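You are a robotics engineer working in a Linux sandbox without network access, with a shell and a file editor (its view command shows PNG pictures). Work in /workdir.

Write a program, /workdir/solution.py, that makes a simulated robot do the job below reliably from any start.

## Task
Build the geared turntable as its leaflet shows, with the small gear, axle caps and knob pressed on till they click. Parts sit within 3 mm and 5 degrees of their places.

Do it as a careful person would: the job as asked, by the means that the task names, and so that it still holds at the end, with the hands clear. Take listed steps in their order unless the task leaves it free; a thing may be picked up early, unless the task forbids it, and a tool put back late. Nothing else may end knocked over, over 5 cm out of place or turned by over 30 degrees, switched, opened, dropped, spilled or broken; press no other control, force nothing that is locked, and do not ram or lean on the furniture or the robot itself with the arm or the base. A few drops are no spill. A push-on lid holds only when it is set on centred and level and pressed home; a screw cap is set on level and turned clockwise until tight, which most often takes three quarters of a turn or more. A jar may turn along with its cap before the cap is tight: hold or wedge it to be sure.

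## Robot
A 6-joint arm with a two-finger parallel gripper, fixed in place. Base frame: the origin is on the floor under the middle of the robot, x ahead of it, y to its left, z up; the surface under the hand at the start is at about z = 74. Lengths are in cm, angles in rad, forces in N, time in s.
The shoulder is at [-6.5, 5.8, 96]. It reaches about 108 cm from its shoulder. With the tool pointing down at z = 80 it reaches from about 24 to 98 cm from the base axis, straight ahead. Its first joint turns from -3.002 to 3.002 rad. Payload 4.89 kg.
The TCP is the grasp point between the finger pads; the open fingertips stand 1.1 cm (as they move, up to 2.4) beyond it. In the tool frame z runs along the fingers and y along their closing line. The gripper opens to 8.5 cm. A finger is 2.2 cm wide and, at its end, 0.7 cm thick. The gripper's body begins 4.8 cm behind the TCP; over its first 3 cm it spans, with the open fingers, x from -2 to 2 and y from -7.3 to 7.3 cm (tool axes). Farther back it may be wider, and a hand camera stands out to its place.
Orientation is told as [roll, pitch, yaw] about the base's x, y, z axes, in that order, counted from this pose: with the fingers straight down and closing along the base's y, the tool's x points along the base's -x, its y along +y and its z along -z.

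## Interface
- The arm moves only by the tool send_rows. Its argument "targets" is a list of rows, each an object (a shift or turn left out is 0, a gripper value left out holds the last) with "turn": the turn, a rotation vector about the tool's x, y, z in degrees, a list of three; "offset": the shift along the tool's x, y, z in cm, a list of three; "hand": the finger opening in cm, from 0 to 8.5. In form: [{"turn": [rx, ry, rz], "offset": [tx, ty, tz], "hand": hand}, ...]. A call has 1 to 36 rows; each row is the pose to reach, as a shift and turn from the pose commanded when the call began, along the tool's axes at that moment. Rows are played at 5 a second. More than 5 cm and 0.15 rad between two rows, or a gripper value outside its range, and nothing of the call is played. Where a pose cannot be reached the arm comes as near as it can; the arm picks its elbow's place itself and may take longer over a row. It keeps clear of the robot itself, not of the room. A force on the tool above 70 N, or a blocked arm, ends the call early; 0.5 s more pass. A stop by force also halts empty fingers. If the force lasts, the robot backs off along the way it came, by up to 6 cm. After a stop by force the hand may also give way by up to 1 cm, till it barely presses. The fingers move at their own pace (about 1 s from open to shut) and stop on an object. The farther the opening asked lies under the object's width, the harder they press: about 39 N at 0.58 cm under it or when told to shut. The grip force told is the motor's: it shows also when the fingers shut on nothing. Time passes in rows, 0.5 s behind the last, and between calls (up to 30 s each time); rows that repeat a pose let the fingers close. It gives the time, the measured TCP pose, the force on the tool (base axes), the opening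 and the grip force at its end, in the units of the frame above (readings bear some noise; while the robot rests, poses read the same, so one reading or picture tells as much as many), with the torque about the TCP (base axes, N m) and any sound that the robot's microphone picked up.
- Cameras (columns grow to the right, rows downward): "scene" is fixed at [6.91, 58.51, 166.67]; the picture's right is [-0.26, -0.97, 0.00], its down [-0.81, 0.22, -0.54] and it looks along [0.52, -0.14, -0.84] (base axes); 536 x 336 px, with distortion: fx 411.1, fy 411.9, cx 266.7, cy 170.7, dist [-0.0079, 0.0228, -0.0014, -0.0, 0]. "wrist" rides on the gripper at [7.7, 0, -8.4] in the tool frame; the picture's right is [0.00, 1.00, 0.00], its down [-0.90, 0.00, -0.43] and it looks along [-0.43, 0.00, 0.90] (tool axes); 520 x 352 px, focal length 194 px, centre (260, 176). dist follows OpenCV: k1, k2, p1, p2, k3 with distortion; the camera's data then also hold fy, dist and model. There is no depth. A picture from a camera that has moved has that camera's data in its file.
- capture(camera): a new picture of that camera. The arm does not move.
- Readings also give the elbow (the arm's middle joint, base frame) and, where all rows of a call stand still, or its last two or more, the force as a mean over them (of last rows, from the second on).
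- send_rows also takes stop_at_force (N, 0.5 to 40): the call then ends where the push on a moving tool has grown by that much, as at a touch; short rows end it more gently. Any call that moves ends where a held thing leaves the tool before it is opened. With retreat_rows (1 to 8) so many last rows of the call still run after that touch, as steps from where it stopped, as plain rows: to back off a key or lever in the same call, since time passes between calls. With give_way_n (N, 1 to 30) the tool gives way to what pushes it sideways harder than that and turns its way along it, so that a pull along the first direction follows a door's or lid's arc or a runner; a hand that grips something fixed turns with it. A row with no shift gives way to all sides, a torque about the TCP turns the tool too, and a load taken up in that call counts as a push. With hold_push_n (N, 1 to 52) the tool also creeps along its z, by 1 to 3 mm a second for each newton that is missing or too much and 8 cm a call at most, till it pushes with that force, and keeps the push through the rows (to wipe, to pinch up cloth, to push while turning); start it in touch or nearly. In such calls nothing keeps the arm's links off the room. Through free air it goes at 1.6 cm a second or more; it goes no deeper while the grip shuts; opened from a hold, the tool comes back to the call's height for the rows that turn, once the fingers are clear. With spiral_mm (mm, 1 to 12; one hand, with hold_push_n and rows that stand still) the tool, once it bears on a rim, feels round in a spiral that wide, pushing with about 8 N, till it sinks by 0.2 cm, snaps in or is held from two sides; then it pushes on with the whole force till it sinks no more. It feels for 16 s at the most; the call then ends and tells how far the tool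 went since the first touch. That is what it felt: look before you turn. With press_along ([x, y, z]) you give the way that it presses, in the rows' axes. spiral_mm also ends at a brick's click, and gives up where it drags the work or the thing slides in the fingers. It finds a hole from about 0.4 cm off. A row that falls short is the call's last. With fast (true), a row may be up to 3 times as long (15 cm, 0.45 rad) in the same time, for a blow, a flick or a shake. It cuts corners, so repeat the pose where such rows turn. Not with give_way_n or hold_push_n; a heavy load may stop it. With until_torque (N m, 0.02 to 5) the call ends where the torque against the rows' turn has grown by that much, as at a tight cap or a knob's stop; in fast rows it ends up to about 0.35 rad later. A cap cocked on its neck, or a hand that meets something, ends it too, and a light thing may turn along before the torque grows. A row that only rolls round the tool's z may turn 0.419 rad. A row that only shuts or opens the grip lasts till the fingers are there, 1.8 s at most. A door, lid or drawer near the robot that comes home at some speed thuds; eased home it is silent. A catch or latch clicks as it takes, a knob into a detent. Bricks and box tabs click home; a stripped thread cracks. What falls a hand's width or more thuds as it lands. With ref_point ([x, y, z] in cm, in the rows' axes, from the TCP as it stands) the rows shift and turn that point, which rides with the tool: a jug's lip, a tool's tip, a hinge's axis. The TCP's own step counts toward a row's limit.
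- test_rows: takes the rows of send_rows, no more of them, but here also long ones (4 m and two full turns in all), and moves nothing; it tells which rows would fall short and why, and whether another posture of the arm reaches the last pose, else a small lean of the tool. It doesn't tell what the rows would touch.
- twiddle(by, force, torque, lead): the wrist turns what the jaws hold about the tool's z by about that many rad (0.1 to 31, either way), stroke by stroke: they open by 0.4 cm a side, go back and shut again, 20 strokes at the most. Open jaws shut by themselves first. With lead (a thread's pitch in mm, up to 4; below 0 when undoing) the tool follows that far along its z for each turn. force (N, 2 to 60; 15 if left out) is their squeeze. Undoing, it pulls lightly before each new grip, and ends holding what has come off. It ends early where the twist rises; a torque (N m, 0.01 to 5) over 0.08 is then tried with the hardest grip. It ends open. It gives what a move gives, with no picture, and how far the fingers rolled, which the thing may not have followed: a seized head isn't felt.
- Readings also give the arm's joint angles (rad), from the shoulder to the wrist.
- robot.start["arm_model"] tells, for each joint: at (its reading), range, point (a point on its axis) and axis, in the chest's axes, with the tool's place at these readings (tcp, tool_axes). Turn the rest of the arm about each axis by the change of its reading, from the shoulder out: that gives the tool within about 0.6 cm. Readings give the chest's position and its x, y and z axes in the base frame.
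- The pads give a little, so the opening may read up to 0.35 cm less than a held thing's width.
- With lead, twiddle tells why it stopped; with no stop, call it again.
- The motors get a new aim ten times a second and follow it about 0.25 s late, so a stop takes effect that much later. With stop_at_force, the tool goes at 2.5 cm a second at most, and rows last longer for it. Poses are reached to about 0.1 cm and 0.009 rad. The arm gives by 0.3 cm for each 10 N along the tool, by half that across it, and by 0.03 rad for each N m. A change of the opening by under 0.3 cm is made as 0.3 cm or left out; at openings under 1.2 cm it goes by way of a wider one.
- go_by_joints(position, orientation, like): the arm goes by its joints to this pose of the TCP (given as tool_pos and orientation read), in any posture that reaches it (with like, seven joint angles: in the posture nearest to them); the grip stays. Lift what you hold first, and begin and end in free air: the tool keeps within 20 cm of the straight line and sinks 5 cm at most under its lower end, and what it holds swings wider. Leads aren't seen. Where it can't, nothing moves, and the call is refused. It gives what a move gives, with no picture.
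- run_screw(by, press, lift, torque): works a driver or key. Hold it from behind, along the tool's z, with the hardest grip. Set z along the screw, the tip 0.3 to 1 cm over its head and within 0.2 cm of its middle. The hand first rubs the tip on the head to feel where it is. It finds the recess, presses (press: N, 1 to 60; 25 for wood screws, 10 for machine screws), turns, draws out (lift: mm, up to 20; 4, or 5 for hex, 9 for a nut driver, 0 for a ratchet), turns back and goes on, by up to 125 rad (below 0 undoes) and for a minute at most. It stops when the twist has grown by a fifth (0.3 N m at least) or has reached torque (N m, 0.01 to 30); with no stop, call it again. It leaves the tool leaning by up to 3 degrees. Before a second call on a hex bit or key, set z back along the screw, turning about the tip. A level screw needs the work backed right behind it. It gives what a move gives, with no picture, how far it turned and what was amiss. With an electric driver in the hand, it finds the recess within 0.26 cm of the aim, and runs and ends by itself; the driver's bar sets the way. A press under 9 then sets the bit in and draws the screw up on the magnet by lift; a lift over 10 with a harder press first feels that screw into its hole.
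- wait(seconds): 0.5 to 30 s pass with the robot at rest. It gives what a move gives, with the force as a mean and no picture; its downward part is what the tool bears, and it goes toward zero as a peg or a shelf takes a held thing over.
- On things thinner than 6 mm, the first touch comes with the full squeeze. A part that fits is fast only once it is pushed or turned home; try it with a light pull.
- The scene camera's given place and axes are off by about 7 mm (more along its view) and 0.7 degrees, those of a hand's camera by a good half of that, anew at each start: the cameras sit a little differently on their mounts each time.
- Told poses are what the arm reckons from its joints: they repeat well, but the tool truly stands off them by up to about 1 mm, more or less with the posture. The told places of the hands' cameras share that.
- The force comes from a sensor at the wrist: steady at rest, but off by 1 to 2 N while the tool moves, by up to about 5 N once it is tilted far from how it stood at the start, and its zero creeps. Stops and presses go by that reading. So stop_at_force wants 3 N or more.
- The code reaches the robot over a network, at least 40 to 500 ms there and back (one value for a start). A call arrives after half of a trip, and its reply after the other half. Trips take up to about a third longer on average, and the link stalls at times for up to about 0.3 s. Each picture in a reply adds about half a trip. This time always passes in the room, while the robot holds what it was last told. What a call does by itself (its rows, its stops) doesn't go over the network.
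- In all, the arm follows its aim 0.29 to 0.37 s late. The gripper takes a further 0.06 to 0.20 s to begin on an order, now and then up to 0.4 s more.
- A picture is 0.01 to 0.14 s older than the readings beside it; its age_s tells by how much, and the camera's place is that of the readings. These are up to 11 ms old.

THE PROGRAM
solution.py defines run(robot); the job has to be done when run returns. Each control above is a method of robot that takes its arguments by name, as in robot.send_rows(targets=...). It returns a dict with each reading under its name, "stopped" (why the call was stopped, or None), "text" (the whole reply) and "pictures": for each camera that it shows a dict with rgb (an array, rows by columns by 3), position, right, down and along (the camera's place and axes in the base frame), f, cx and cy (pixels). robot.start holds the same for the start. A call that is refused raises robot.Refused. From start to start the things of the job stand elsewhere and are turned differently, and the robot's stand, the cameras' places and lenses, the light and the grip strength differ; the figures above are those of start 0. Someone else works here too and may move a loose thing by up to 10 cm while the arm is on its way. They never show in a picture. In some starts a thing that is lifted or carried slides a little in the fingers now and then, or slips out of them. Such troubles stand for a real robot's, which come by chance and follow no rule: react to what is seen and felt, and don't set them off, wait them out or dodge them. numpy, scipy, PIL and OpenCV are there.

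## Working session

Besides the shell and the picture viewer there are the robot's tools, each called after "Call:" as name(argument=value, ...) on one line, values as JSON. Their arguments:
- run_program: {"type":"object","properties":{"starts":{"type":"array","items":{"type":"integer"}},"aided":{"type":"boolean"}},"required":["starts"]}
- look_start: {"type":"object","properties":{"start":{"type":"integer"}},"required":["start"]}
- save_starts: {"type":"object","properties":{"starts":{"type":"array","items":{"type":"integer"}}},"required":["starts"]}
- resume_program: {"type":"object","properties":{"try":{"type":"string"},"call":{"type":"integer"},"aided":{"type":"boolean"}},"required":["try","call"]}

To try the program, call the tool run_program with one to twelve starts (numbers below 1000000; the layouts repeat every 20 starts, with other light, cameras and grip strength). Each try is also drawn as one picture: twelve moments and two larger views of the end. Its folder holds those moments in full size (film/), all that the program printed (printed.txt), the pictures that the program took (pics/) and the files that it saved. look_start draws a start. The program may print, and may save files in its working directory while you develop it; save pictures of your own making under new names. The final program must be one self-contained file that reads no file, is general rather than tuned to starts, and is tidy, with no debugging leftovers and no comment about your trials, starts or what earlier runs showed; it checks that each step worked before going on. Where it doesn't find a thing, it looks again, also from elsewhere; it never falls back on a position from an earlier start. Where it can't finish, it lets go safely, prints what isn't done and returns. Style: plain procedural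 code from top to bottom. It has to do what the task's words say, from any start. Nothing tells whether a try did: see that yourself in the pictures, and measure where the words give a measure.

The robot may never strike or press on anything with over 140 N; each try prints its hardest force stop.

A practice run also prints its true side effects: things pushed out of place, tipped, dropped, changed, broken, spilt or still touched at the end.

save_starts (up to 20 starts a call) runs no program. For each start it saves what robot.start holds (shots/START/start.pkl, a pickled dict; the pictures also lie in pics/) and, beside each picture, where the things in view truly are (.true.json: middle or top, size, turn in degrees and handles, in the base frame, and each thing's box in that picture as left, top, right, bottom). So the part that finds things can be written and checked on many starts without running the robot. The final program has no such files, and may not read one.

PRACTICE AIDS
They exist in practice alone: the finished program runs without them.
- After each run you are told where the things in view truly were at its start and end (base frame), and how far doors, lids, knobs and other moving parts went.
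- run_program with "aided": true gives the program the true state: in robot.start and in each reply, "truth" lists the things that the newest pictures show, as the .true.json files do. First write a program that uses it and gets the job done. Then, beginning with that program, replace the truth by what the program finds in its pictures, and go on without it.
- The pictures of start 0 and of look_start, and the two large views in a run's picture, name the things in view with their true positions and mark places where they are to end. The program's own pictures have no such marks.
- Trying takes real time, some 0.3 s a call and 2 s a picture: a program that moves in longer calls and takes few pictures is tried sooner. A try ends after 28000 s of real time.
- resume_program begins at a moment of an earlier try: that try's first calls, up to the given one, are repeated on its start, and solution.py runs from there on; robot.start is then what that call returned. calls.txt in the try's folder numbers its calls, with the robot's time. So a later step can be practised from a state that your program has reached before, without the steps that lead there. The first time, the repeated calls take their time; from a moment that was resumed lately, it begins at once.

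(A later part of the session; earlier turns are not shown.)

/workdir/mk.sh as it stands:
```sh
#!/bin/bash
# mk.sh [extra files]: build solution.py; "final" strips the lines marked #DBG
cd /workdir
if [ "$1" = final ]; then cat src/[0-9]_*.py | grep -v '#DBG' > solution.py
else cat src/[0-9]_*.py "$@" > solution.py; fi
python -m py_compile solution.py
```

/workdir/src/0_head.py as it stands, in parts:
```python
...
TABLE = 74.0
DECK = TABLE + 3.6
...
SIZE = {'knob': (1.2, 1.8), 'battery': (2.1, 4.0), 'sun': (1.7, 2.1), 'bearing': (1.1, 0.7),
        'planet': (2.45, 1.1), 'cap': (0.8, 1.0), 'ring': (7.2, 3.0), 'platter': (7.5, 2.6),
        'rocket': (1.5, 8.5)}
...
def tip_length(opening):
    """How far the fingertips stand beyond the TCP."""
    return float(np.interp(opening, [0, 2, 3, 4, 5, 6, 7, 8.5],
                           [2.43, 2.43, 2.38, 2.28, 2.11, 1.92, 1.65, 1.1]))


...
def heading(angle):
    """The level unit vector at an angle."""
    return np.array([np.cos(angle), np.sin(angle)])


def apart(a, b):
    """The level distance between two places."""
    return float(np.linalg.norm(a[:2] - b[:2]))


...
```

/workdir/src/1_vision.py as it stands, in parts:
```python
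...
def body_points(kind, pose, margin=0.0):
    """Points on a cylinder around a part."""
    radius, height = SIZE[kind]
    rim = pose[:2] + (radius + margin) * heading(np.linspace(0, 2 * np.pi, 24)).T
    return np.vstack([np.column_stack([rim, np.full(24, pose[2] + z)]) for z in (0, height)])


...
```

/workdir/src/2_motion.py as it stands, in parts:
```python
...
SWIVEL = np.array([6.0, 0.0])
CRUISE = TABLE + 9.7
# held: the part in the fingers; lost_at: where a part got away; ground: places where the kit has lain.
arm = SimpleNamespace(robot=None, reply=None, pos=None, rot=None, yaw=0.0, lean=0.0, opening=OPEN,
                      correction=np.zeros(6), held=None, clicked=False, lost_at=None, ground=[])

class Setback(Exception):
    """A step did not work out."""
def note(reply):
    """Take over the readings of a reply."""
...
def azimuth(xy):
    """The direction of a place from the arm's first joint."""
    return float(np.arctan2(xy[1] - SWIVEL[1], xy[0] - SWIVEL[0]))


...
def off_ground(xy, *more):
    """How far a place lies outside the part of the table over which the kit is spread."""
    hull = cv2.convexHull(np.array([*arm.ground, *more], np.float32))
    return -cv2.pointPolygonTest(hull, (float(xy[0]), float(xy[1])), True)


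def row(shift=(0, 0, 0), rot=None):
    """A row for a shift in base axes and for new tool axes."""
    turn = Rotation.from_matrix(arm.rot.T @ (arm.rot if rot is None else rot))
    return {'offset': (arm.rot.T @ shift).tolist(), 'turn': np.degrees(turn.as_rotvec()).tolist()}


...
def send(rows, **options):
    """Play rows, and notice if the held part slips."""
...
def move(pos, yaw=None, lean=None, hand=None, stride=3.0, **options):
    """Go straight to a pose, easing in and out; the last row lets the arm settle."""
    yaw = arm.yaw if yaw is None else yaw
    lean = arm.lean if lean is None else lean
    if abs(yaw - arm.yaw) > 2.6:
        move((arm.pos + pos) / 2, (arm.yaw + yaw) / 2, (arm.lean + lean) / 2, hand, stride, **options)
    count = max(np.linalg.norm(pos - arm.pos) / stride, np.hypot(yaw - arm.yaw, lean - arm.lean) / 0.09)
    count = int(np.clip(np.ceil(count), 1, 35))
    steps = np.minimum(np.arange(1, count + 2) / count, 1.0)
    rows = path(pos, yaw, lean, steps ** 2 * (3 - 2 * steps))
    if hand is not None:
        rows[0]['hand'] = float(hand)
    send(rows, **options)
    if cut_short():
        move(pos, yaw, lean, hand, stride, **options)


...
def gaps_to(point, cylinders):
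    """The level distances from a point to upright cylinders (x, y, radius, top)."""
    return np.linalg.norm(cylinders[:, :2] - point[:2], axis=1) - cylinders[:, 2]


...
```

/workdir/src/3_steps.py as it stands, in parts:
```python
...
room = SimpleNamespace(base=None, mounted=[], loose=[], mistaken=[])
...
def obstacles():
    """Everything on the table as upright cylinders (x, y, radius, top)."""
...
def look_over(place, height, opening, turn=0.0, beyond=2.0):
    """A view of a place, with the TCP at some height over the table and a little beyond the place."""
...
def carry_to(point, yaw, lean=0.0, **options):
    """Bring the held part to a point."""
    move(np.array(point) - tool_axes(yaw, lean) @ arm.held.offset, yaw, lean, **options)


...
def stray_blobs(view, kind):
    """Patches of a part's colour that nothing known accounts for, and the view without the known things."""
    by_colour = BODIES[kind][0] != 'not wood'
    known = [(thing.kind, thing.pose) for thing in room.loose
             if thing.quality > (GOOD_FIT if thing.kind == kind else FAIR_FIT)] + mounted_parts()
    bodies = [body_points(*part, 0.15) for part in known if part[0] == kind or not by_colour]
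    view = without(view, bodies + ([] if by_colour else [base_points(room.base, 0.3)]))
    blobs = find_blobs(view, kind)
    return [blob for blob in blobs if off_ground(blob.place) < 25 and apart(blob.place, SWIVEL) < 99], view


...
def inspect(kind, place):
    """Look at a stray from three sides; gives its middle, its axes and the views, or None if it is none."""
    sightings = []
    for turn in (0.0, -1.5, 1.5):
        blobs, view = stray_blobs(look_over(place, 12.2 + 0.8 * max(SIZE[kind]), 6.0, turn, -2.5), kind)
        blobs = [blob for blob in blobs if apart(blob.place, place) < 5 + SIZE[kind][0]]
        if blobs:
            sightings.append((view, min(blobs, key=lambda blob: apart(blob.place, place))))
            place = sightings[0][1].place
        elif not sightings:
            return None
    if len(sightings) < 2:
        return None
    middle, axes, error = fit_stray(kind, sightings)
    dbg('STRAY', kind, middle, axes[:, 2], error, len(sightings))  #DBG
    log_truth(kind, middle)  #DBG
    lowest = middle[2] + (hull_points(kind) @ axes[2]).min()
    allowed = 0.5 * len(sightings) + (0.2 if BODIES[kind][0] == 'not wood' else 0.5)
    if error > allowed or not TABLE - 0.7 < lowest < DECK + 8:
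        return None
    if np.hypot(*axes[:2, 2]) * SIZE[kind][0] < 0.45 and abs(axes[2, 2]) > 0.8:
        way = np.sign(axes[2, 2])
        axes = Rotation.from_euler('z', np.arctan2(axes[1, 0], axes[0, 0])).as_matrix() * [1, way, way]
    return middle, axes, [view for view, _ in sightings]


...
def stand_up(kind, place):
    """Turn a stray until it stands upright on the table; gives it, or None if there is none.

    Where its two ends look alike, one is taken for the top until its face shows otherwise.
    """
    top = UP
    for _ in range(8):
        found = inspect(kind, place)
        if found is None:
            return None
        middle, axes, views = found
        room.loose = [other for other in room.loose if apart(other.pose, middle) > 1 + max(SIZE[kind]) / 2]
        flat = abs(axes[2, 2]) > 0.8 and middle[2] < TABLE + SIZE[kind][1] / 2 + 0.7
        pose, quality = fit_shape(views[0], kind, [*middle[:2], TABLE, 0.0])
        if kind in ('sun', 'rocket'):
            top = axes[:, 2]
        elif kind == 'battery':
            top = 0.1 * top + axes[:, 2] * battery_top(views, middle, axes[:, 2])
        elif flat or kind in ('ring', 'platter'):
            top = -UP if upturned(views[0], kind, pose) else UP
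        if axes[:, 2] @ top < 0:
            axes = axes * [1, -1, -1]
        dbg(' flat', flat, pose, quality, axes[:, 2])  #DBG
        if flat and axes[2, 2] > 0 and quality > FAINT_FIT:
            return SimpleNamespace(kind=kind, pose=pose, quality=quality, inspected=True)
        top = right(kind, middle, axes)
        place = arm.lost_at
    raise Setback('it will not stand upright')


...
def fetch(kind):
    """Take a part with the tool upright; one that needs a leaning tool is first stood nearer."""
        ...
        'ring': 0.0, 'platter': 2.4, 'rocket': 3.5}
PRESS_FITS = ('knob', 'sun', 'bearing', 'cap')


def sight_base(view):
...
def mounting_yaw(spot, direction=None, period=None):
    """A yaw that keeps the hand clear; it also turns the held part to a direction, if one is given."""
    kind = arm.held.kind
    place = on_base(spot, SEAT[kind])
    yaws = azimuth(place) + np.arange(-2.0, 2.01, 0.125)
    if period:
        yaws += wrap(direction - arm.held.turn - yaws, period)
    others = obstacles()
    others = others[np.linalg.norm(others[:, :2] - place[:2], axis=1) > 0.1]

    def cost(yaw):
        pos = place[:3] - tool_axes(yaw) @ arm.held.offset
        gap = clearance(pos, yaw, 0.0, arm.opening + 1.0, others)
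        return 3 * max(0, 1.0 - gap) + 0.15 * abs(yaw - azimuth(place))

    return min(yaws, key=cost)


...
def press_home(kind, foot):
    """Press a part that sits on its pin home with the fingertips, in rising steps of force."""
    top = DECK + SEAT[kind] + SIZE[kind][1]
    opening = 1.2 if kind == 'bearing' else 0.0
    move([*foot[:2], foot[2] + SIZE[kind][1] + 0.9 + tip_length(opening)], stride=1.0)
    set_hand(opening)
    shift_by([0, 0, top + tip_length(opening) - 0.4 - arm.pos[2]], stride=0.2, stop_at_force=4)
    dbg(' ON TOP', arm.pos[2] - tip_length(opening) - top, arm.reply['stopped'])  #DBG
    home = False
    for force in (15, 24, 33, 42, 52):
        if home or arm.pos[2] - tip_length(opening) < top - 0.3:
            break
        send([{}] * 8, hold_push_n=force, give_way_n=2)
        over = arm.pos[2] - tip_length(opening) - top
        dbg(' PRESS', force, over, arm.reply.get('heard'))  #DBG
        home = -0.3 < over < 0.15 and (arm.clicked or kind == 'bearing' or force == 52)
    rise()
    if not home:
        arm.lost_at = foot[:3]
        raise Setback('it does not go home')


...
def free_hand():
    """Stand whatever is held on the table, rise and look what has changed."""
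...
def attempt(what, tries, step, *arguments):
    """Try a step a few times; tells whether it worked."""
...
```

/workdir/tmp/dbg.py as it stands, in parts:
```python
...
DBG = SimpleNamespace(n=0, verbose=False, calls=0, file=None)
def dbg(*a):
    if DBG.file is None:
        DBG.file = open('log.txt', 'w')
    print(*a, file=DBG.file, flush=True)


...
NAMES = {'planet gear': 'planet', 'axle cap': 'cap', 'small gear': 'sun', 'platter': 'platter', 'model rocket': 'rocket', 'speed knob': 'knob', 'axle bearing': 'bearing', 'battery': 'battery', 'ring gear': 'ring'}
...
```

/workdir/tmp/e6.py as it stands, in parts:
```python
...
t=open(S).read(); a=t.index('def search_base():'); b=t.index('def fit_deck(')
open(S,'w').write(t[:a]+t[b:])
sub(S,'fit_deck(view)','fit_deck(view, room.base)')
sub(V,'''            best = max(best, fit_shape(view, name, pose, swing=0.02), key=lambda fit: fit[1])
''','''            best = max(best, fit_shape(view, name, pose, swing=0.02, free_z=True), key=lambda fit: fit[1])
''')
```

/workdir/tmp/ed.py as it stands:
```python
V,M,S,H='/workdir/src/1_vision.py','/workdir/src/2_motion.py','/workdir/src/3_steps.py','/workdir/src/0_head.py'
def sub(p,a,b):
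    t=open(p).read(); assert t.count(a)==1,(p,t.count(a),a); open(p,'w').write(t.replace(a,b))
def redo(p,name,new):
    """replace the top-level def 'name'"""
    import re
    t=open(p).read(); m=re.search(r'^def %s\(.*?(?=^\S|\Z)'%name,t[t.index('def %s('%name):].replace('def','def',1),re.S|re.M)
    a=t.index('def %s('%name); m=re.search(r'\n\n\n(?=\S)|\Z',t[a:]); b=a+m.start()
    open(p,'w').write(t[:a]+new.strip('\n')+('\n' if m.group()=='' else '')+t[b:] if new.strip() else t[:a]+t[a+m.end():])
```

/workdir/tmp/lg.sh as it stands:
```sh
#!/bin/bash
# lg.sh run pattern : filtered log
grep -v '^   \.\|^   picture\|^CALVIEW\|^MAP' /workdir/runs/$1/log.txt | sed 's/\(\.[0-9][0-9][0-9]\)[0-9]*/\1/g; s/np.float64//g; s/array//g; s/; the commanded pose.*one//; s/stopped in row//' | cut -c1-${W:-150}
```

```bash
cd /workdir; for r in 1052 1057 1046 1038; do echo == $r; W=130 tmp/lg.sh 027_start$r | grep -B3 -A3 "does not stand" | head -8; done; echo == 1045;  W=130 tmp/lg.sh 027_start1045 | grep -B4 -A3 "SETBACK ring"; W=130 tmp/lg.sh 027_start1045 | grep -B3 -A3 "base found"; python tmp/stats.py 027 | cut -c1-200
```

```text
== 1052
SEEK bearing [48.163 27.267 74.     0.   ] [48.204 27.281 74.     0.   ] True 0.887
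TAKE bearing [48.204 27.281 74.     0.   ] yaw 1.573 lean 0.0 gap 1.140
 near [-0.189 -0.253  0.     0.   ] 0.0
SETBACK bearing it does not stand where it was seen
 base [ 0.035 -0.03   0.03   0.001] 0.977
DECK SEARCH bearing [62.845 25.459 77.6    1.858] 0.307
 base [-0.028 -0.028  0.024 -0.001] 0.996
== 1057
SEEK battery [ 37.753 -70.325  74.     -0.33 ] [ 37.513 -70.268  74.     -0.358] True 0.687
TAKE battery [ 37.513 -70.268  74.     -0.358] yaw -1.928 lean 0.0 gap 2.0
 near [-0.685  0.402  0.    -0.125] 0.197
SETBACK battery it does not stand where it was seen
 base [0.066 0.05  0.012 0.001] 0.990
 base [ 0.004  0.011  0.03  -0.   ] 0.977
STRAY battery [ 40.113 -64.004  76.   ] [-0.  0. -1.] 0.779 3
== 1046
SEEK knob [65.289 35.394 74.     0.   ] [65.817 35.326 74.     0.   ] True 0.986
TAKE knob [65.817 35.326 74.     0.   ] yaw 0.533 lean 0.0 gap 2.0
 near [-0.502 -0.552  0.     0.   ] 0.111
SETBACK knob it does not stand where it was seen
SEEK knob [61.933 42.698 74.     0.   ] [61.997 42.746 74.     0.   ] True 1.0
TAKE knob [61.997 42.746 74.     0.   ] yaw 0.651 lean 0.0 gap 2.0
 near [0.017 0.048 0.    0.   ] 0.972
== 1038
SEEK bearing [39.319 29.519 74.     0.   ] [39.348 29.568 74.     0.   ] True 0.65
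TAKE bearing [39.348 29.568 74.     0.   ] yaw 0.725 lean 0.0 gap 2.0
 near [-0.012 -0.016  0.     0.   ] 0.537
SETBACK bearing it does not stand where it was seen
 base [ 0.022 -0.009  0.027  0.   ] 0.968
DECK SEARCH bearing [60.07  20.235 77.6    4.845] 0.287
 base [-0.03  -0.002  0.041  0.001] 0.989
== 1045
TAKE ring [ 65.449 -30.278  74.      0.   ] yaw -0.471 lean 0.0 gap 2.0
 near [-0.044  0.041  0.     0.   ] 0.819
 gripped [ 0.112 -0.012  0.   ] 0.0 0.75 w 0.88
 in hand [-0.101  0.269  0.002] 0.0 0.2
SETBACK ring it slid between the fingers
 place cost 0.403
PUT DOWN ring [78. 24.] 0.321 0.002
SEEK ring [78.103 24.08  74.     0.   ] [78.126 24.119 74.     0.   ] True 0.683
TAKE ring [78.126 24.119 74.     0.   ] yaw 0.322 lean 0.0 gap 2.0
 near [-0.079 -0.055  0.     0.   ] 0.701
 gripped [ 0.095 -0.014  0.   ] 0.0 0.756 w 0.84
 in hand [-0.076  0.383 -0.001] 0.0 0.159
SETBACK ring it slid between the fingers
 place cost 0.402
PUT DOWN ring [78. 24.] 0.321 0.005
SEEK ring [78.034 23.911 74.     0.   ] [78.086 23.944 74.     0.   ] True 0.729
 gripped [ 0.011 -0.085  0.   ] 0.0 0.849 w 2.37
 in hand [ 0.018  0.02  -0.   ] 0.0 0.833
 base [ 0.217 -0.258  0.076 -0.017] 0.116
 base found [74.589  3.752 77.6    4.735] 0.890
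 in hand [ 0.023  0.008 -0.   ] 0.0 0.679
 base [ 0.01  -0.038  0.034  0.   ] 0.991
 aligned [-0.032  0.046  2.78  -4.728]
knob 12 seek q [0.88 1.   1.  ] | near q [0.11 0.97 1.  ] | grip q [0.85 0.93 0.98] | width [2.35 2.37 2.41] | hand q [0.53 0.89 0.98] | hand d [0.01 0.03 0.23] | base q [0.12 0.96 0.99] | lowered [0.
battery 13 seek q [0.53 0.71 0.96] | near q [0.2  0.86 0.93] | grip q [0.56 0.77 0.92] | width [2.99 3.   3.01] | hand q [0.67 0.76 0.88] | hand d [0.01 0.04 0.29] | base q [0.89 0.98 1.  ] | lowered 
sun 11 seek q [0.62 0.69 0.71] | near q [0.71 0.79 0.81] | grip q [0.71 0.74 0.81] | width [3.31 3.32 3.33] | hand q [0.66 0.75 0.86] | hand d [0.01 0.03 0.06] | base q [0.93 0.98 1.  ] | lowered [0.1
bearing 33 seek q [0.57 0.76 1.  ] | near q [0.   0.79 1.  ] | grip q [0.49 0.78 1.  ] | width [2.11 2.17 2.21] | hand q [0.52 0.94 1.  ] | hand d [0.   0.02 0.09] | base q [0.91 0.98 1.  ] | lowered 
planet 31 seek q [0.66 0.74 0.79] | near q [0.79 0.89 0.93] | grip q [0.82 0.88 0.9 ] | width [4.83 4.84 4.85] | hand q [0.76 0.83 0.9 ] | hand d [0.   0.02 0.05] | base q [0.89 0.98 1.  ] | lowered [
cap 31 seek q [0.85 0.96 1.  ] | near q [0.98 1.   1.  ] | grip q [0.81 0.94 1.  ] | width [1.55 1.57 1.61] | hand q [0.55 0.84 1.  ] | hand d [0.   0.03 0.08] | base q [0.92 0.98 1.  ] | lowered [0.0
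ring 11 seek q [0.68 0.77 0.83] | near q [0.7  0.82 0.89] | grip q [0.73 0.79 0.94] | width [0.81 0.84 0.9 ] | hand q [0.16 0.72 0.82] | hand d [0.01 0.03 0.39] | base q [0.84 0.86 0.91] | lowered [-0
platter 10 seek q [0.97 0.98 0.99] | near q [0.99 0.99 1.  ] | grip q [0.93 1.   1.  ] | width [4.25 4.33 4.42] | hand q [0.86 1.   1.  ] | hand d [0.   0.01 0.04] | base q [0.8  0.87 0.96] | lowered 
rocket 11 seek q [0.88 0.95 1.  ] | near q [0.9  0.95 1.  ] | grip q [0.91 0.94 1.  ] | width [2.39 2.41 2.45] | hand q [0.47 0.74 0.89] | hand d [0.01 0.05 0.07] | base q [0.96 0.99 1.  ] | lowered [
```

```bash
cd /workdir/tmp && cat > e8.py <<'E'
from ed import *
sub(S,'''    home = False
    for force in (15, 24, 33, 42, 52):
        if home or arm.pos[2] - tip_length(opening) < top - 0.3:
            break
        send([{}] * 8, hold_push_n=force, give_way_n=2)
        over = arm.pos[2] - tip_length(opening) - top
        dbg(' PRESS', force, over, arm.reply.get('heard'))  #DBG
        home = -0.3 < over < 0.15 and (arm.clicked or kind == 'bearing' or force == 52)
''','''    home, force, over = False, 15, arm.pos[2] - tip_length(opening) - top
    while not home and over > -0.3 and force <= HARDEST_PRESS:
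        send([{}] * 8, hold_push_n=force, give_way_n=2)
        before, over = over, arm.pos[2] - tip_length(opening) - top
        dbg(' PRESS', force, over, arm.reply.get('heard'))  #DBG
        home = -0.3 < over < 0.15 and (arm.clicked or kind == 'bearing' or force == HARDEST_PRESS)
        force += 9 if before - over < 0.25 else 0
''')
sub(S,'''PRESS_FITS = ('knob', 'sun', 'bearing', 'cap')
''','''PRESS_FITS = ('knob', 'sun', 'bearing', 'cap')
HARDEST_PRESS = 51
''')
sub(S,'"""Press a part that sits on its pin home with the fingertips, in rising steps of force."""','"""Press a part that sits on its pin home with the fingertips; the force rises only while it sticks."""')
sub(S,'''    bodies = [body_points(*part, 0.15) for part in known if part[0] == kind or not by_colour]
''','''    bodies = [body_points(*part, 0.15) for part in known
              if part[0] == kind or not by_colour or (part[0], kind) == ('rocket', 'cap')]
''')
sub(S,'''    if error > allowed or not TABLE - 0.7 < lowest < DECK + 8:
''','''    others = obstacles()
    support = others[gaps_to(middle, others) < max(SIZE[kind]), 3].max(initial=TABLE)
    if error > allowed or not TABLE - 0.7 < lowest < support + 1.5:
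''')
sub(S,'''        place = arm.lost_at
    raise Setback('it will not stand upright')''','''        place = arm.lost_at
    arm.lost_at = None
    raise Setback('it will not stand upright')''')
E
python e8.py && cd .. && ./mk.sh tmp/dbg.py; grep -h "PRESS" runs/02[1-7]_*/log.txt | awk '{k=$2; c[k]++; if ($4=="snap") s[k]++} END{for(k in c) print k,c[k],s[k]}' | sort -n; for r in 027_start1000 027_start1051 027_start1043; do grep -h "PRESS\|ON TOP" runs/$r/log.txt | awk '/ON TOP/{printf "\n%.2f:",$3} /PRESS/{printf " %s/%.2f%s",$2,$3,($4=="snap"?"*":"")}'; done
```

```text
15 222 37
24 181 64
33 103 30
42 27 3

0.10: 15/0.07 24/-0.05*
0.01: 15/-0.02 24/-0.15*
1.63: 15/1.59 24/1.55 33/0.27 42/-0.08
1.66: 15/1.62 24/1.54 33/0.10
1.66: 15/1.61 24/1.48 33/-0.03
-0.01: 15/-0.14*
0.02: 15/-0.03 24/-0.06 33/-0.08 42/-0.18*
0.02: 15/-0.04 24/-0.15*
0.19: 15/0.16 24/0.04*
0.07: 15/0.04 24/-0.05*
1.73: 15/1.67 24/1.32 33/-0.03
1.70: 15/1.69 24/1.61 33/0.22 42/0.00
1.68: 15/1.46 24/0.16 33/-0.01
0.09: 15/-0.03*
0.12: 15/-0.02*
0.11: 15/-0.04*
0.15: 15/0.12 24/0.01*
0.06: 15/0.03 24/-0.09*
1.71: 15/1.68 24/1.30 33/-0.03
1.56: 15/1.45 24/-0.03
1.70: 15/1.67 24/1.62 33/0.78 42/-0.02
0.07: 15/0.02 24/-0.10*
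0.08: 15/-0.07*
0.08: 15/0.03 24/-0.10*
```

```bash
cd /workdir/tmp && cat > e9.py <<'E'
from ed import *
sub(S,'''        home = -0.3 < over < 0.15 and (arm.clicked or kind == 'bearing' or force == HARDEST_PRESS)
        force += 9 if before - over < 0.25 else 0
''','''        stuck = before - over < 0.2
        home = -0.3 < over < 0.15 and (arm.clicked or (stuck and (kind == 'bearing' or force == HARDEST_PRESS)))
        force += 9 * stuck
''')
E
python e9.py && cat > exp7.py <<'E'


def run(robot):
    """Practice only: let small parts fall on purpose at several heights and speeds, and see where they end."""
    arm.robot = robot
    note(robot.start)
    arm.ground = [arm.pos[:2]]
    attempt('base', 5, survey_kit)
    import itertools
    conds = [(9.7, 4.4), (9.7, 1.2), (4.6, 4.4), (4.6, 1.2)]
    for i in range(24):
        kind = ('cap', 'cap', 'bearing')[i // 4 % 3]
        height, stride = conds[i % 4]
        try:
            fetch(kind)
            others = obstacles()
            spots = [np.array([x, y]) for x in range(20, 90, 2) for y in range(-70, 70, 2)
                     if 58 < apart(np.array([x, y]), SWIVEL) < 80 and off_ground((x, y)) < 0]
            xy = max(spots, key=lambda p: gaps_to(p, others).min())
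            way = heading(azimuth(xy) + 0.3 * (i % 3 - 1))
            carry_to([*(xy - way * 4.0 * stride), CRUISE], azimuth(xy))
            if any(o[3] > TABLE + height - 0.5 and min(apart(o, xy + way * t) for t in np.linspace(-4 * stride, 5 * stride, 20)) < o[2] + 9 for o in others):
                dbg('EXP skip'); height = 9.7
            carry_to([*(xy - way * 4.0 * stride), TABLE + height], azimuth(xy))
            rows = [row(np.append(way * stride * min(k, 6), 0)) for k in range(1, 9)]
            rows[2]['hand'] = arm.opening + 1.5
            before = [t['centre'] for t in DBG.truth if NAMES.get(t['name']) == kind] + [t.pose[:3] for t in room.loose if t.kind == kind]
            arm.held = None
            note(robot.send_rows(targets=rows))
            note(robot.wait(seconds=2))
            look_over(xy, 32.0, 0.0)
            new = [t for t in DBG.truth if NAMES.get(t['name']) == kind and all(apart(t['centre'], b) > 1 or b[2] > 80 for b in before)]
            print('DROP', kind, height, stride, [(round(apart(t['centre'], xy)), t['tilt'], t['centre'][2]) for t in new], file=open('drops.txt', 'a'))
            arm.lost_at = np.array([*xy, TABLE])
        except Setback as e:
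            dbg('SETBACK', e)
            free_hand()
E
cd .. && ./mk.sh tmp/dbg.py tmp/exp7.py
```

```text
(no output)
```

Call:
run_program(starts=[3,7], aided=true)

```text
start 3: the program crashed; ended at 91 s after 38 calls; force stops 0; side effects: none; picture: runs/028_start3/film.png
truly, at the start (base frame, cm): turntable base middle [44.9, 36.3, 76.8], turned -129.0 degrees; battery middle [71.3, 12.1, 76.0], turned -113.0 degrees; axle bearing middle [26.0, 40.8, 74.3], turned -79.0 degrees; planet gear middle [54.0, 52.6, 74.5], turned 45.0 degrees; axle bearing middle [64.2, 30.7, 74.3], turned 134.0 degrees; planet gear middle [40.2, 58.0, 74.5], turned -66.0 degrees; axle bearing middle [32.1, 73.8, 74.3], turned 27.0 degrees; planet gear middle [38.0, 68.2, 74.5], turned 142.0 degrees; ring gear middle [94.2, 25.7, 75.5], turned 61.0 degrees; platter middle [76.7, 40.4, 75.3], turned 130.0 degrees; model rocket middle [55.4, 23.3, 78.2], turned 120.0 degrees; axle cap middle [54.3, 71.2, 74.5], turned -7.0 degrees; axle cap middle [28.3, 30.2, 74.5], turned -156.0 degrees; axle cap middle [20.9, 45.5, 74.5], turned 77.0 degrees; small gear middle [35.3, 52.9, 75.0], turned 105.0 degrees
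truly, at the end (base frame, cm): turntable base middle [44.9, 36.3, 76.8], turned -129.0 degrees; battery middle [71.3, 12.1, 76.0], turned -113.0 degrees; axle bearing middle [26.0, 40.8, 74.3], turned -79.0 degrees; planet gear middle [54.0, 52.6, 74.5], turned 45.0 degrees; axle bearing middle [64.2, 30.7, 74.3], turned 134.0 degrees; planet gear middle [40.2, 58.0, 74.5], turned -66.0 degrees; axle bearing middle [32.1, 73.8, 74.3], turned 27.0 degrees; planet gear middle [38.0, 68.2, 74.5], turned 142.0 degrees; ring gear middle [94.2, 25.7, 75.5], turned 61.0 degrees; platter middle [76.7, 40.4, 75.3], turned 130.0 degrees; model rocket middle [55.4, 23.3, 78.2], turned 120.0 degrees; axle cap middle [54.3, 71.2, 74.5], turned -7.0 degrees; axle cap middle [82.6, 29.1, 74.8], turned -137.0 degrees; axle cap middle [20.9, 45.5, 74.5], turned 77.0 degrees; small gear middle [35.3, 52.9, 75.0], turned 105.0 degrees; speed knob middle [84.8, 11.8, 74.9], turned -20.0 degrees
Traceback (most recent call last):
  File "solution.py", line 1759, in run
    new = [t for t in DBG.truth if NAMES.get(t['name']) == kind and all(apart(t['centre'], b) > 1 or b[2] > 80 for b in before)]
                                                                    ~~~^^^^^^^^^^^^^^^^^^^^^^^^^^^^^^^^^^^^^^^^^^^^^^^^^^^^^^^^
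  File "solution.py", line 1759, in <genexpr>
    new = [t for t in DBG.truth if NAMES.get(t['name']) == kind and all(apart(t['centre'], b) > 1 or b[2] > 80 for b in before)]
                                                                        ~~~~~^^^^^^^^^^^^^^^^
  File "solution.py", line 59, in apart
    return float(np.linalg.norm(a[:2] - b[:2]))
                                ~~~~~~^~~~~~~
TypeError: unsupported operand type(s) for -: 'list' and 'list'

start 7: the program crashed; ended at 101 s after 39 calls; force stops 0; side effects: none; picture: runs/028_start7/film.png
truly, at the start (base frame, cm): turntable base middle [47.1, 46.8, 76.8], turned -49.0 degrees; battery middle [59.0, 34.2, 76.0], turned -31.0 degrees; axle bearing middle [28.5, 79.9, 74.3], turned 51.0 degrees; planet gear middle [66.1, 65.5, 74.5], turned -44.0 degrees; axle bearing middle [21.3, 49.0, 74.3], turned -45.0 degrees; planet gear middle [30.7, 58.5, 74.5], turned 28.0 degrees; axle bearing middle [58.3, 63.5, 74.3], turned -101.0 degrees; planet gear middle [13.5, 76.4, 74.5], turned -156.0 degrees; ring gear middle [78.6, 26.0, 75.5], turned 140.0 degrees; platter middle [72.3, 48.9, 75.3], turned -57.0 degrees; model rocket middle [18.6, 57.0, 78.2], turned 38.0 degrees; axle cap middle [27.1, 71.8, 74.5], turned 179.0 degrees; axle cap middle [28.6, 46.5, 74.5], turned 27.0 degrees; axle cap middle [18.1, 70.3, 74.5], turned 148.0 degrees; small gear middle [58.0, 53.9, 75.0], turned 48.0 degrees; speed knob middle [55.2, 25.8, 74.9], turned 145.0 degrees
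truly, at the end (base frame, cm): turntable base middle [47.1, 46.8, 76.8], turned -49.0 degrees; battery middle [59.0, 34.2, 76.0], turned -31.0 degrees; axle bearing middle [28.5, 79.9, 74.3], turned 51.0 degrees; planet gear middle [66.1, 65.5, 74.5], turned -44.0 degrees; axle bearing middle [21.3, 49.0, 74.3], turned -45.0 degrees; planet gear middle [30.7, 58.5, 74.5], turned 28.0 degrees; axle bearing middle [58.3, 63.5, 74.3], turned -101.0 degrees; planet gear middle [13.5, 76.4, 74.5], turned -156.0 degrees; ring gear middle [78.6, 26.0, 75.5], turned 140.0 degrees; platter middle [72.3, 48.9, 75.3], turned -57.0 degrees; model rocket middle [18.6, 57.0, 78.2], turned 38.0 degrees; axle cap middle [27.1, 71.8, 74.5], turned 179.0 degrees; axle cap middle [26.7, 63.9, 74.8], turned 73.0 degrees; axle cap middle [18.1, 70.3, 74.5], turned 148.0 degrees; small gear middle [58.0, 53.9, 75.0], turned 48.0 degrees; speed knob middle [55.2, 25.8, 74.9], turned 145.0 degrees
Traceback (most recent call last):
  File "solution.py", line 1759, in run
    new = [t for t in DBG.truth if NAMES.get(t['name']) == kind and all(apart(t['centre'], b) > 1 or b[2] > 80 for b in before)]
                                                                    ~~~^^^^^^^^^^^^^^^^^^^^^^^^^^^^^^^^^^^^^^^^^^^^^^^^^^^^^^^^
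  File "solution.py", line 1759, in <genexpr>
    new = [t for t in DBG.truth if NAMES.get(t['name']) == kind and all(apart(t['centre'], b) > 1 or b[2] > 80 for b in before)]
                                                                        ~~~~~^^^^^^^^^^^^^^^^
  File "solution.py", line 59, in apart
    return float(np.linalg.norm(a[:2] - b[:2]))
                                ~~~~~~^~~~~~~
TypeError: unsupported operand type(s) for -: 'list' and 'list'
```

```bash
cd /workdir && sed -i "s/apart(t\['centre'\], b)/apart(np.array(t['centre']), np.array(b))/; s/apart(t\['centre'\], xy)/apart(np.array(t['centre']), xy)/" tmp/exp7.py && ./mk.sh tmp/dbg.py tmp/exp7.py
```

```text
(no output)
```

Call:
run_program(starts=[10,16], aided=true)

```text
start 10: the program ran to its end; ended at 1773 s after 803 calls; force stops 0; side effects: tt cap1 on the floor; picture: runs/029_start10/film.png
truly, at the start (base frame, cm): turntable base middle [61.5, 30.2, 76.8], turned -48.0 degrees; battery middle [75.5, 20.5, 76.0], turned 78.0 degrees; axle bearing middle [54.4, 16.5, 74.3], turned 103.0 degrees; planet gear middle [43.9, 37.3, 74.5], turned 142.0 degrees; axle bearing middle [35.9, 47.6, 74.3], turned 30.0 degrees; planet gear middle [26.7, 31.8, 74.5], turned -119.0 degrees; axle bearing middle [51.9, 46.2, 74.3], turned 57.0 degrees; planet gear middle [36.4, 61.8, 74.5], turned 85.0 degrees; ring gear middle [82.0, -0.4, 75.5], turned 114.0 degrees; platter middle [82.6, 35.7, 75.3], turned 126.0 degrees; model rocket middle [95.9, 26.1, 78.2], turned 37.0 degrees; axle cap middle [74.9, 43.9, 74.5], turned -119.0 degrees; axle cap middle [62.9, 47.8, 74.5], turned 22.0 degrees; axle cap middle [18.7, 49.0, 74.5], turned -135.0 degrees; small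 gear middle [21.4, 44.8, 75.0], turned 47.0 degrees; speed knob middle [86.1, 15.2, 74.9], turned -45.0 degrees
truly, at the end (base frame, cm):

start 16: the program ran to its end; ended at 2056 s after 864 calls; force stops 0; side effects: none; picture: runs/029_start16/film.png
truly, at the start (base frame, cm): turntable base middle [52.7, 34.3, 76.8], turned -45.0 degrees; battery middle [58.8, 15.4, 76.0], turned 123.0 degrees; axle bearing middle [38.9, 60.0, 74.3], turned 145.0 degrees; planet gear middle [64.9, 52.8, 74.5], turned -51.0 degrees; axle bearing middle [41.2, 48.6, 74.3], turned -89.0 degrees; planet gear middle [35.4, 52.4, 74.5], turned -51.0 degrees; axle bearing middle [47.0, 56.7, 74.3], turned 158.0 degrees; planet gear middle [25.2, 58.2, 74.5], turned 75.0 degrees; ring gear middle [93.6, 21.2, 75.5], turned 36.0 degrees; platter middle [77.0, 36.9, 75.3], turned -55.0 degrees; model rocket middle [65.3, 24.4, 78.2], turned 83.0 degrees; axle cap middle [36.9, 71.9, 74.5], turned -37.0 degrees; axle cap middle [36.3, 19.3, 74.5], turned -60.0 degrees; axle cap middle [35.9, 29.0, 74.5], turned 22.0 degrees; small gear middle [42.8, 25.9, 75.0], turned -105.0 degrees; speed knob middle [50.7, 15.7, 74.9], turned -68.0 degrees
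truly, at the end (base frame, cm): turntable base middle [52.7, 34.3, 76.8], turned -45.0 degrees; axle bearing middle [38.9, 60.0, 74.3], turned 145.0 degrees; planet gear middle [64.9, 52.8, 74.5], turned -51.0 degrees; axle bearing middle [33.8, 63.0, 74.3], turned -65.0 degrees; planet gear middle [35.4, 52.4, 74.5], turned -51.0 degrees; axle bearing middle [51.6, 58.0, 74.3], turned -53.0 degrees; planet gear middle [25.2, 58.2, 74.5], turned 75.0 degrees; platter middle [77.0, 36.9, 75.3], turned -55.0 degrees; axle cap middle [69.3, 25.5, 74.8], turned -21.0 degrees; small gear middle [42.8, 25.9, 75.0], turned -105.0 degrees; turntable leaflet middle [80.2, 66.1, 87.3], turned -41.0 degrees
```

```bash
cd /workdir; cat runs/029_*/drops.txt | sort | awk '{k=$2" "$3" "$4; $1=$2=$3=$4=""; a[k]=a[k] $0} END{for(k in a) print k":"a[k]}' | sed 's/np.float64//g; s/  */ /g; s/[][]//g' | sort; grep -h SETBACK runs/029_*/log.txt | sort | uniq -c
```

```text
bearing 4.6 1.2: (2, 0, 74.3) (3, 0, 74.3)  
bearing 4.6 4.4: (7, 0, 74.3) (7, 0, 74.3)  
bearing 9.7 1.2: (1, 0, 74.3) (2, 0, 74.3)  
bearing 9.7 4.4: (5, 0, 74.3) (7, 0, 74.3)  
cap 4.6 1.2: (1, 180, 74.5) (4, 0, 74.5) 
cap 4.6 4.4: (6, 0, 74.5) (8, 86, 74.8) (9, 86, 74.8) (9, 90, 74.8)
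cap 9.7 1.2: (1, 90, 74.8) (11, 86, 74.8) (2, 0, 74.5) (2, 180, 74.5) (3, 0, 74.5) (3, 0, 74.5) (3, 180, 74.5) (3, 90, 74.8) (6, 86, 74.8) (7, 0, 74.5) 
cap 9.7 4.4: (11, 0, 74.5) (131, 90, 0.8) (5, 0, 74.5) (6, 0, 74.5) (7, 0, 74.5) (7, 0, 74.5) (7, 180, 74.5) (7, 180, 74.5) (7, 86, 74.8) (9, 86, 74.8) (9, 86, 74.8) 
      2 SETBACK the grip missed
```

```bash
cd /workdir/tmp && cat > e10.py <<'E'
from ed import *
sub(M,'''    lean = arm.lean if lean is None else lean
''','''    lean = arm.lean if lean is None else lean
    if arm.held and arm.held.kind in ROLLERS:
        stride = min(stride, 1.2)
''')
sub(M,'''CRUISE = TABLE + 9.7
''','''CRUISE = TABLE + 9.7
# Parts that would roll far if they fell from a fast hand are carried slowly.
ROLLERS = ('knob', 'sun', 'bearing', 'cap')
''')
E
python e10.py && cd .. && ./mk.sh tmp/dbg.py; for r in 029_start10 029_start16; do W=130 tmp/lg.sh $r | grep -B7 -A2 "grip missed"; done; W=130 tmp/lg.sh 029_start10 | tail -12; wc -l runs/029_*/drops.txt
```

```text
 base [-0.006  0.008  0.004  0.   ] 0.973
SEEK cap [46.064 58.922 74.     0.   ] [46.022 58.897 74.     0.   ] True 0.979
STRAY cap [46.041 58.922 74.5  ] [0. 0. 1.] 0.451 3
 TRUE [(([-0.04, -0.12]), 81.0, 180, (-0.5), 74.5)]
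 flat True [46.06  58.931 74.     0.   ] 0.895 [-0.  0. -1.]
RIGHT cap [45.667 58.372 76.81 ] 0.973 0.5 -1.070 2.0
 gripped stray [0.013 0.048 0.08 ] 0.0
SETBACK the grip missed
SEEK cap [46.529 51.461 74.     0.   ] [46.567 51.432 74.     0.   ] True 0.916
STRAY cap [46.517 51.496 74.5  ] [0. 0. 1.] 0.389 3
 gripped [ 0.004 -0.043  0.   ] 0.0 0.848 w 1.57
SEEK cap [70.127 23.586 74.     0.   ] [70.128 23.566 74.     0.   ] True 0.812
STRAY cap [70.091 23.618 74.776] [-0.365  0.931  0.   ] 0.469 3
 TRUE [(([-2.49,  0.58]), -19.0, 86, (-1.08), 74.8), (([0.01, 0.08]), 124.0, 180, (-0.78), 74.5), (([-0.79,  1.88]), -21.0, 86, (-
 flat False [70.121 23.577 74.     0.   ] 0.953 [-0.365  0.931  0.   ]
RIGHT cap [70.526 22.537 76.81 ] 1.953 0.5 -1.15 0.931
 gripped stray [ 0.024 -0.037  0.57 ] 0.0
SETBACK the grip missed
 base [-0.01  -0.012 -0.059 -0.001] 0.984
 base [ 0.012  0.018 -0.005  0.001] 0.982
SEEK bearing [49.421 52.568 74.     0.   ] [49.471 52.513 74.     0.   ] True 0.737
TAKE bearing [49.471 52.513 74.     0.   ] yaw 0.879 lean 0.0 gap 2.0
 near [-0.032 -0.037  0.     0.   ] 0.737
 gripped [-0.016  0.052  0.   ] 0.0 0.696 w 2.13
SEEK bearing [49.201 53.52  74.     0.   ] [49.187 53.484 74.     0.   ] True 0.775
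TAKE bearing [49.187 53.484 74.     0.   ] yaw 0.891 lean 0.0 gap 2.0
 near [0.    0.007 0.    0.   ] 0.737
 gripped [-0.006  0.005 -0.   ] 0.0 0.775 w 2.19
SEEK bearing [45.368 49.399 74.     0.   ] [45.352 49.404 74.     0.   ] True 0.712
TAKE bearing [45.352 49.404 74.     0.   ] yaw 0.898 lean 0.0 gap 2.0
 near [-0.043 -0.004  0.     0.   ] 0.75
 gripped [0.043 0.044 0.   ] 0.0 0.587 w 2.16
  23 runs/029_start10/drops.txt
  23 runs/029_start16/drops.txt
  46 total
```

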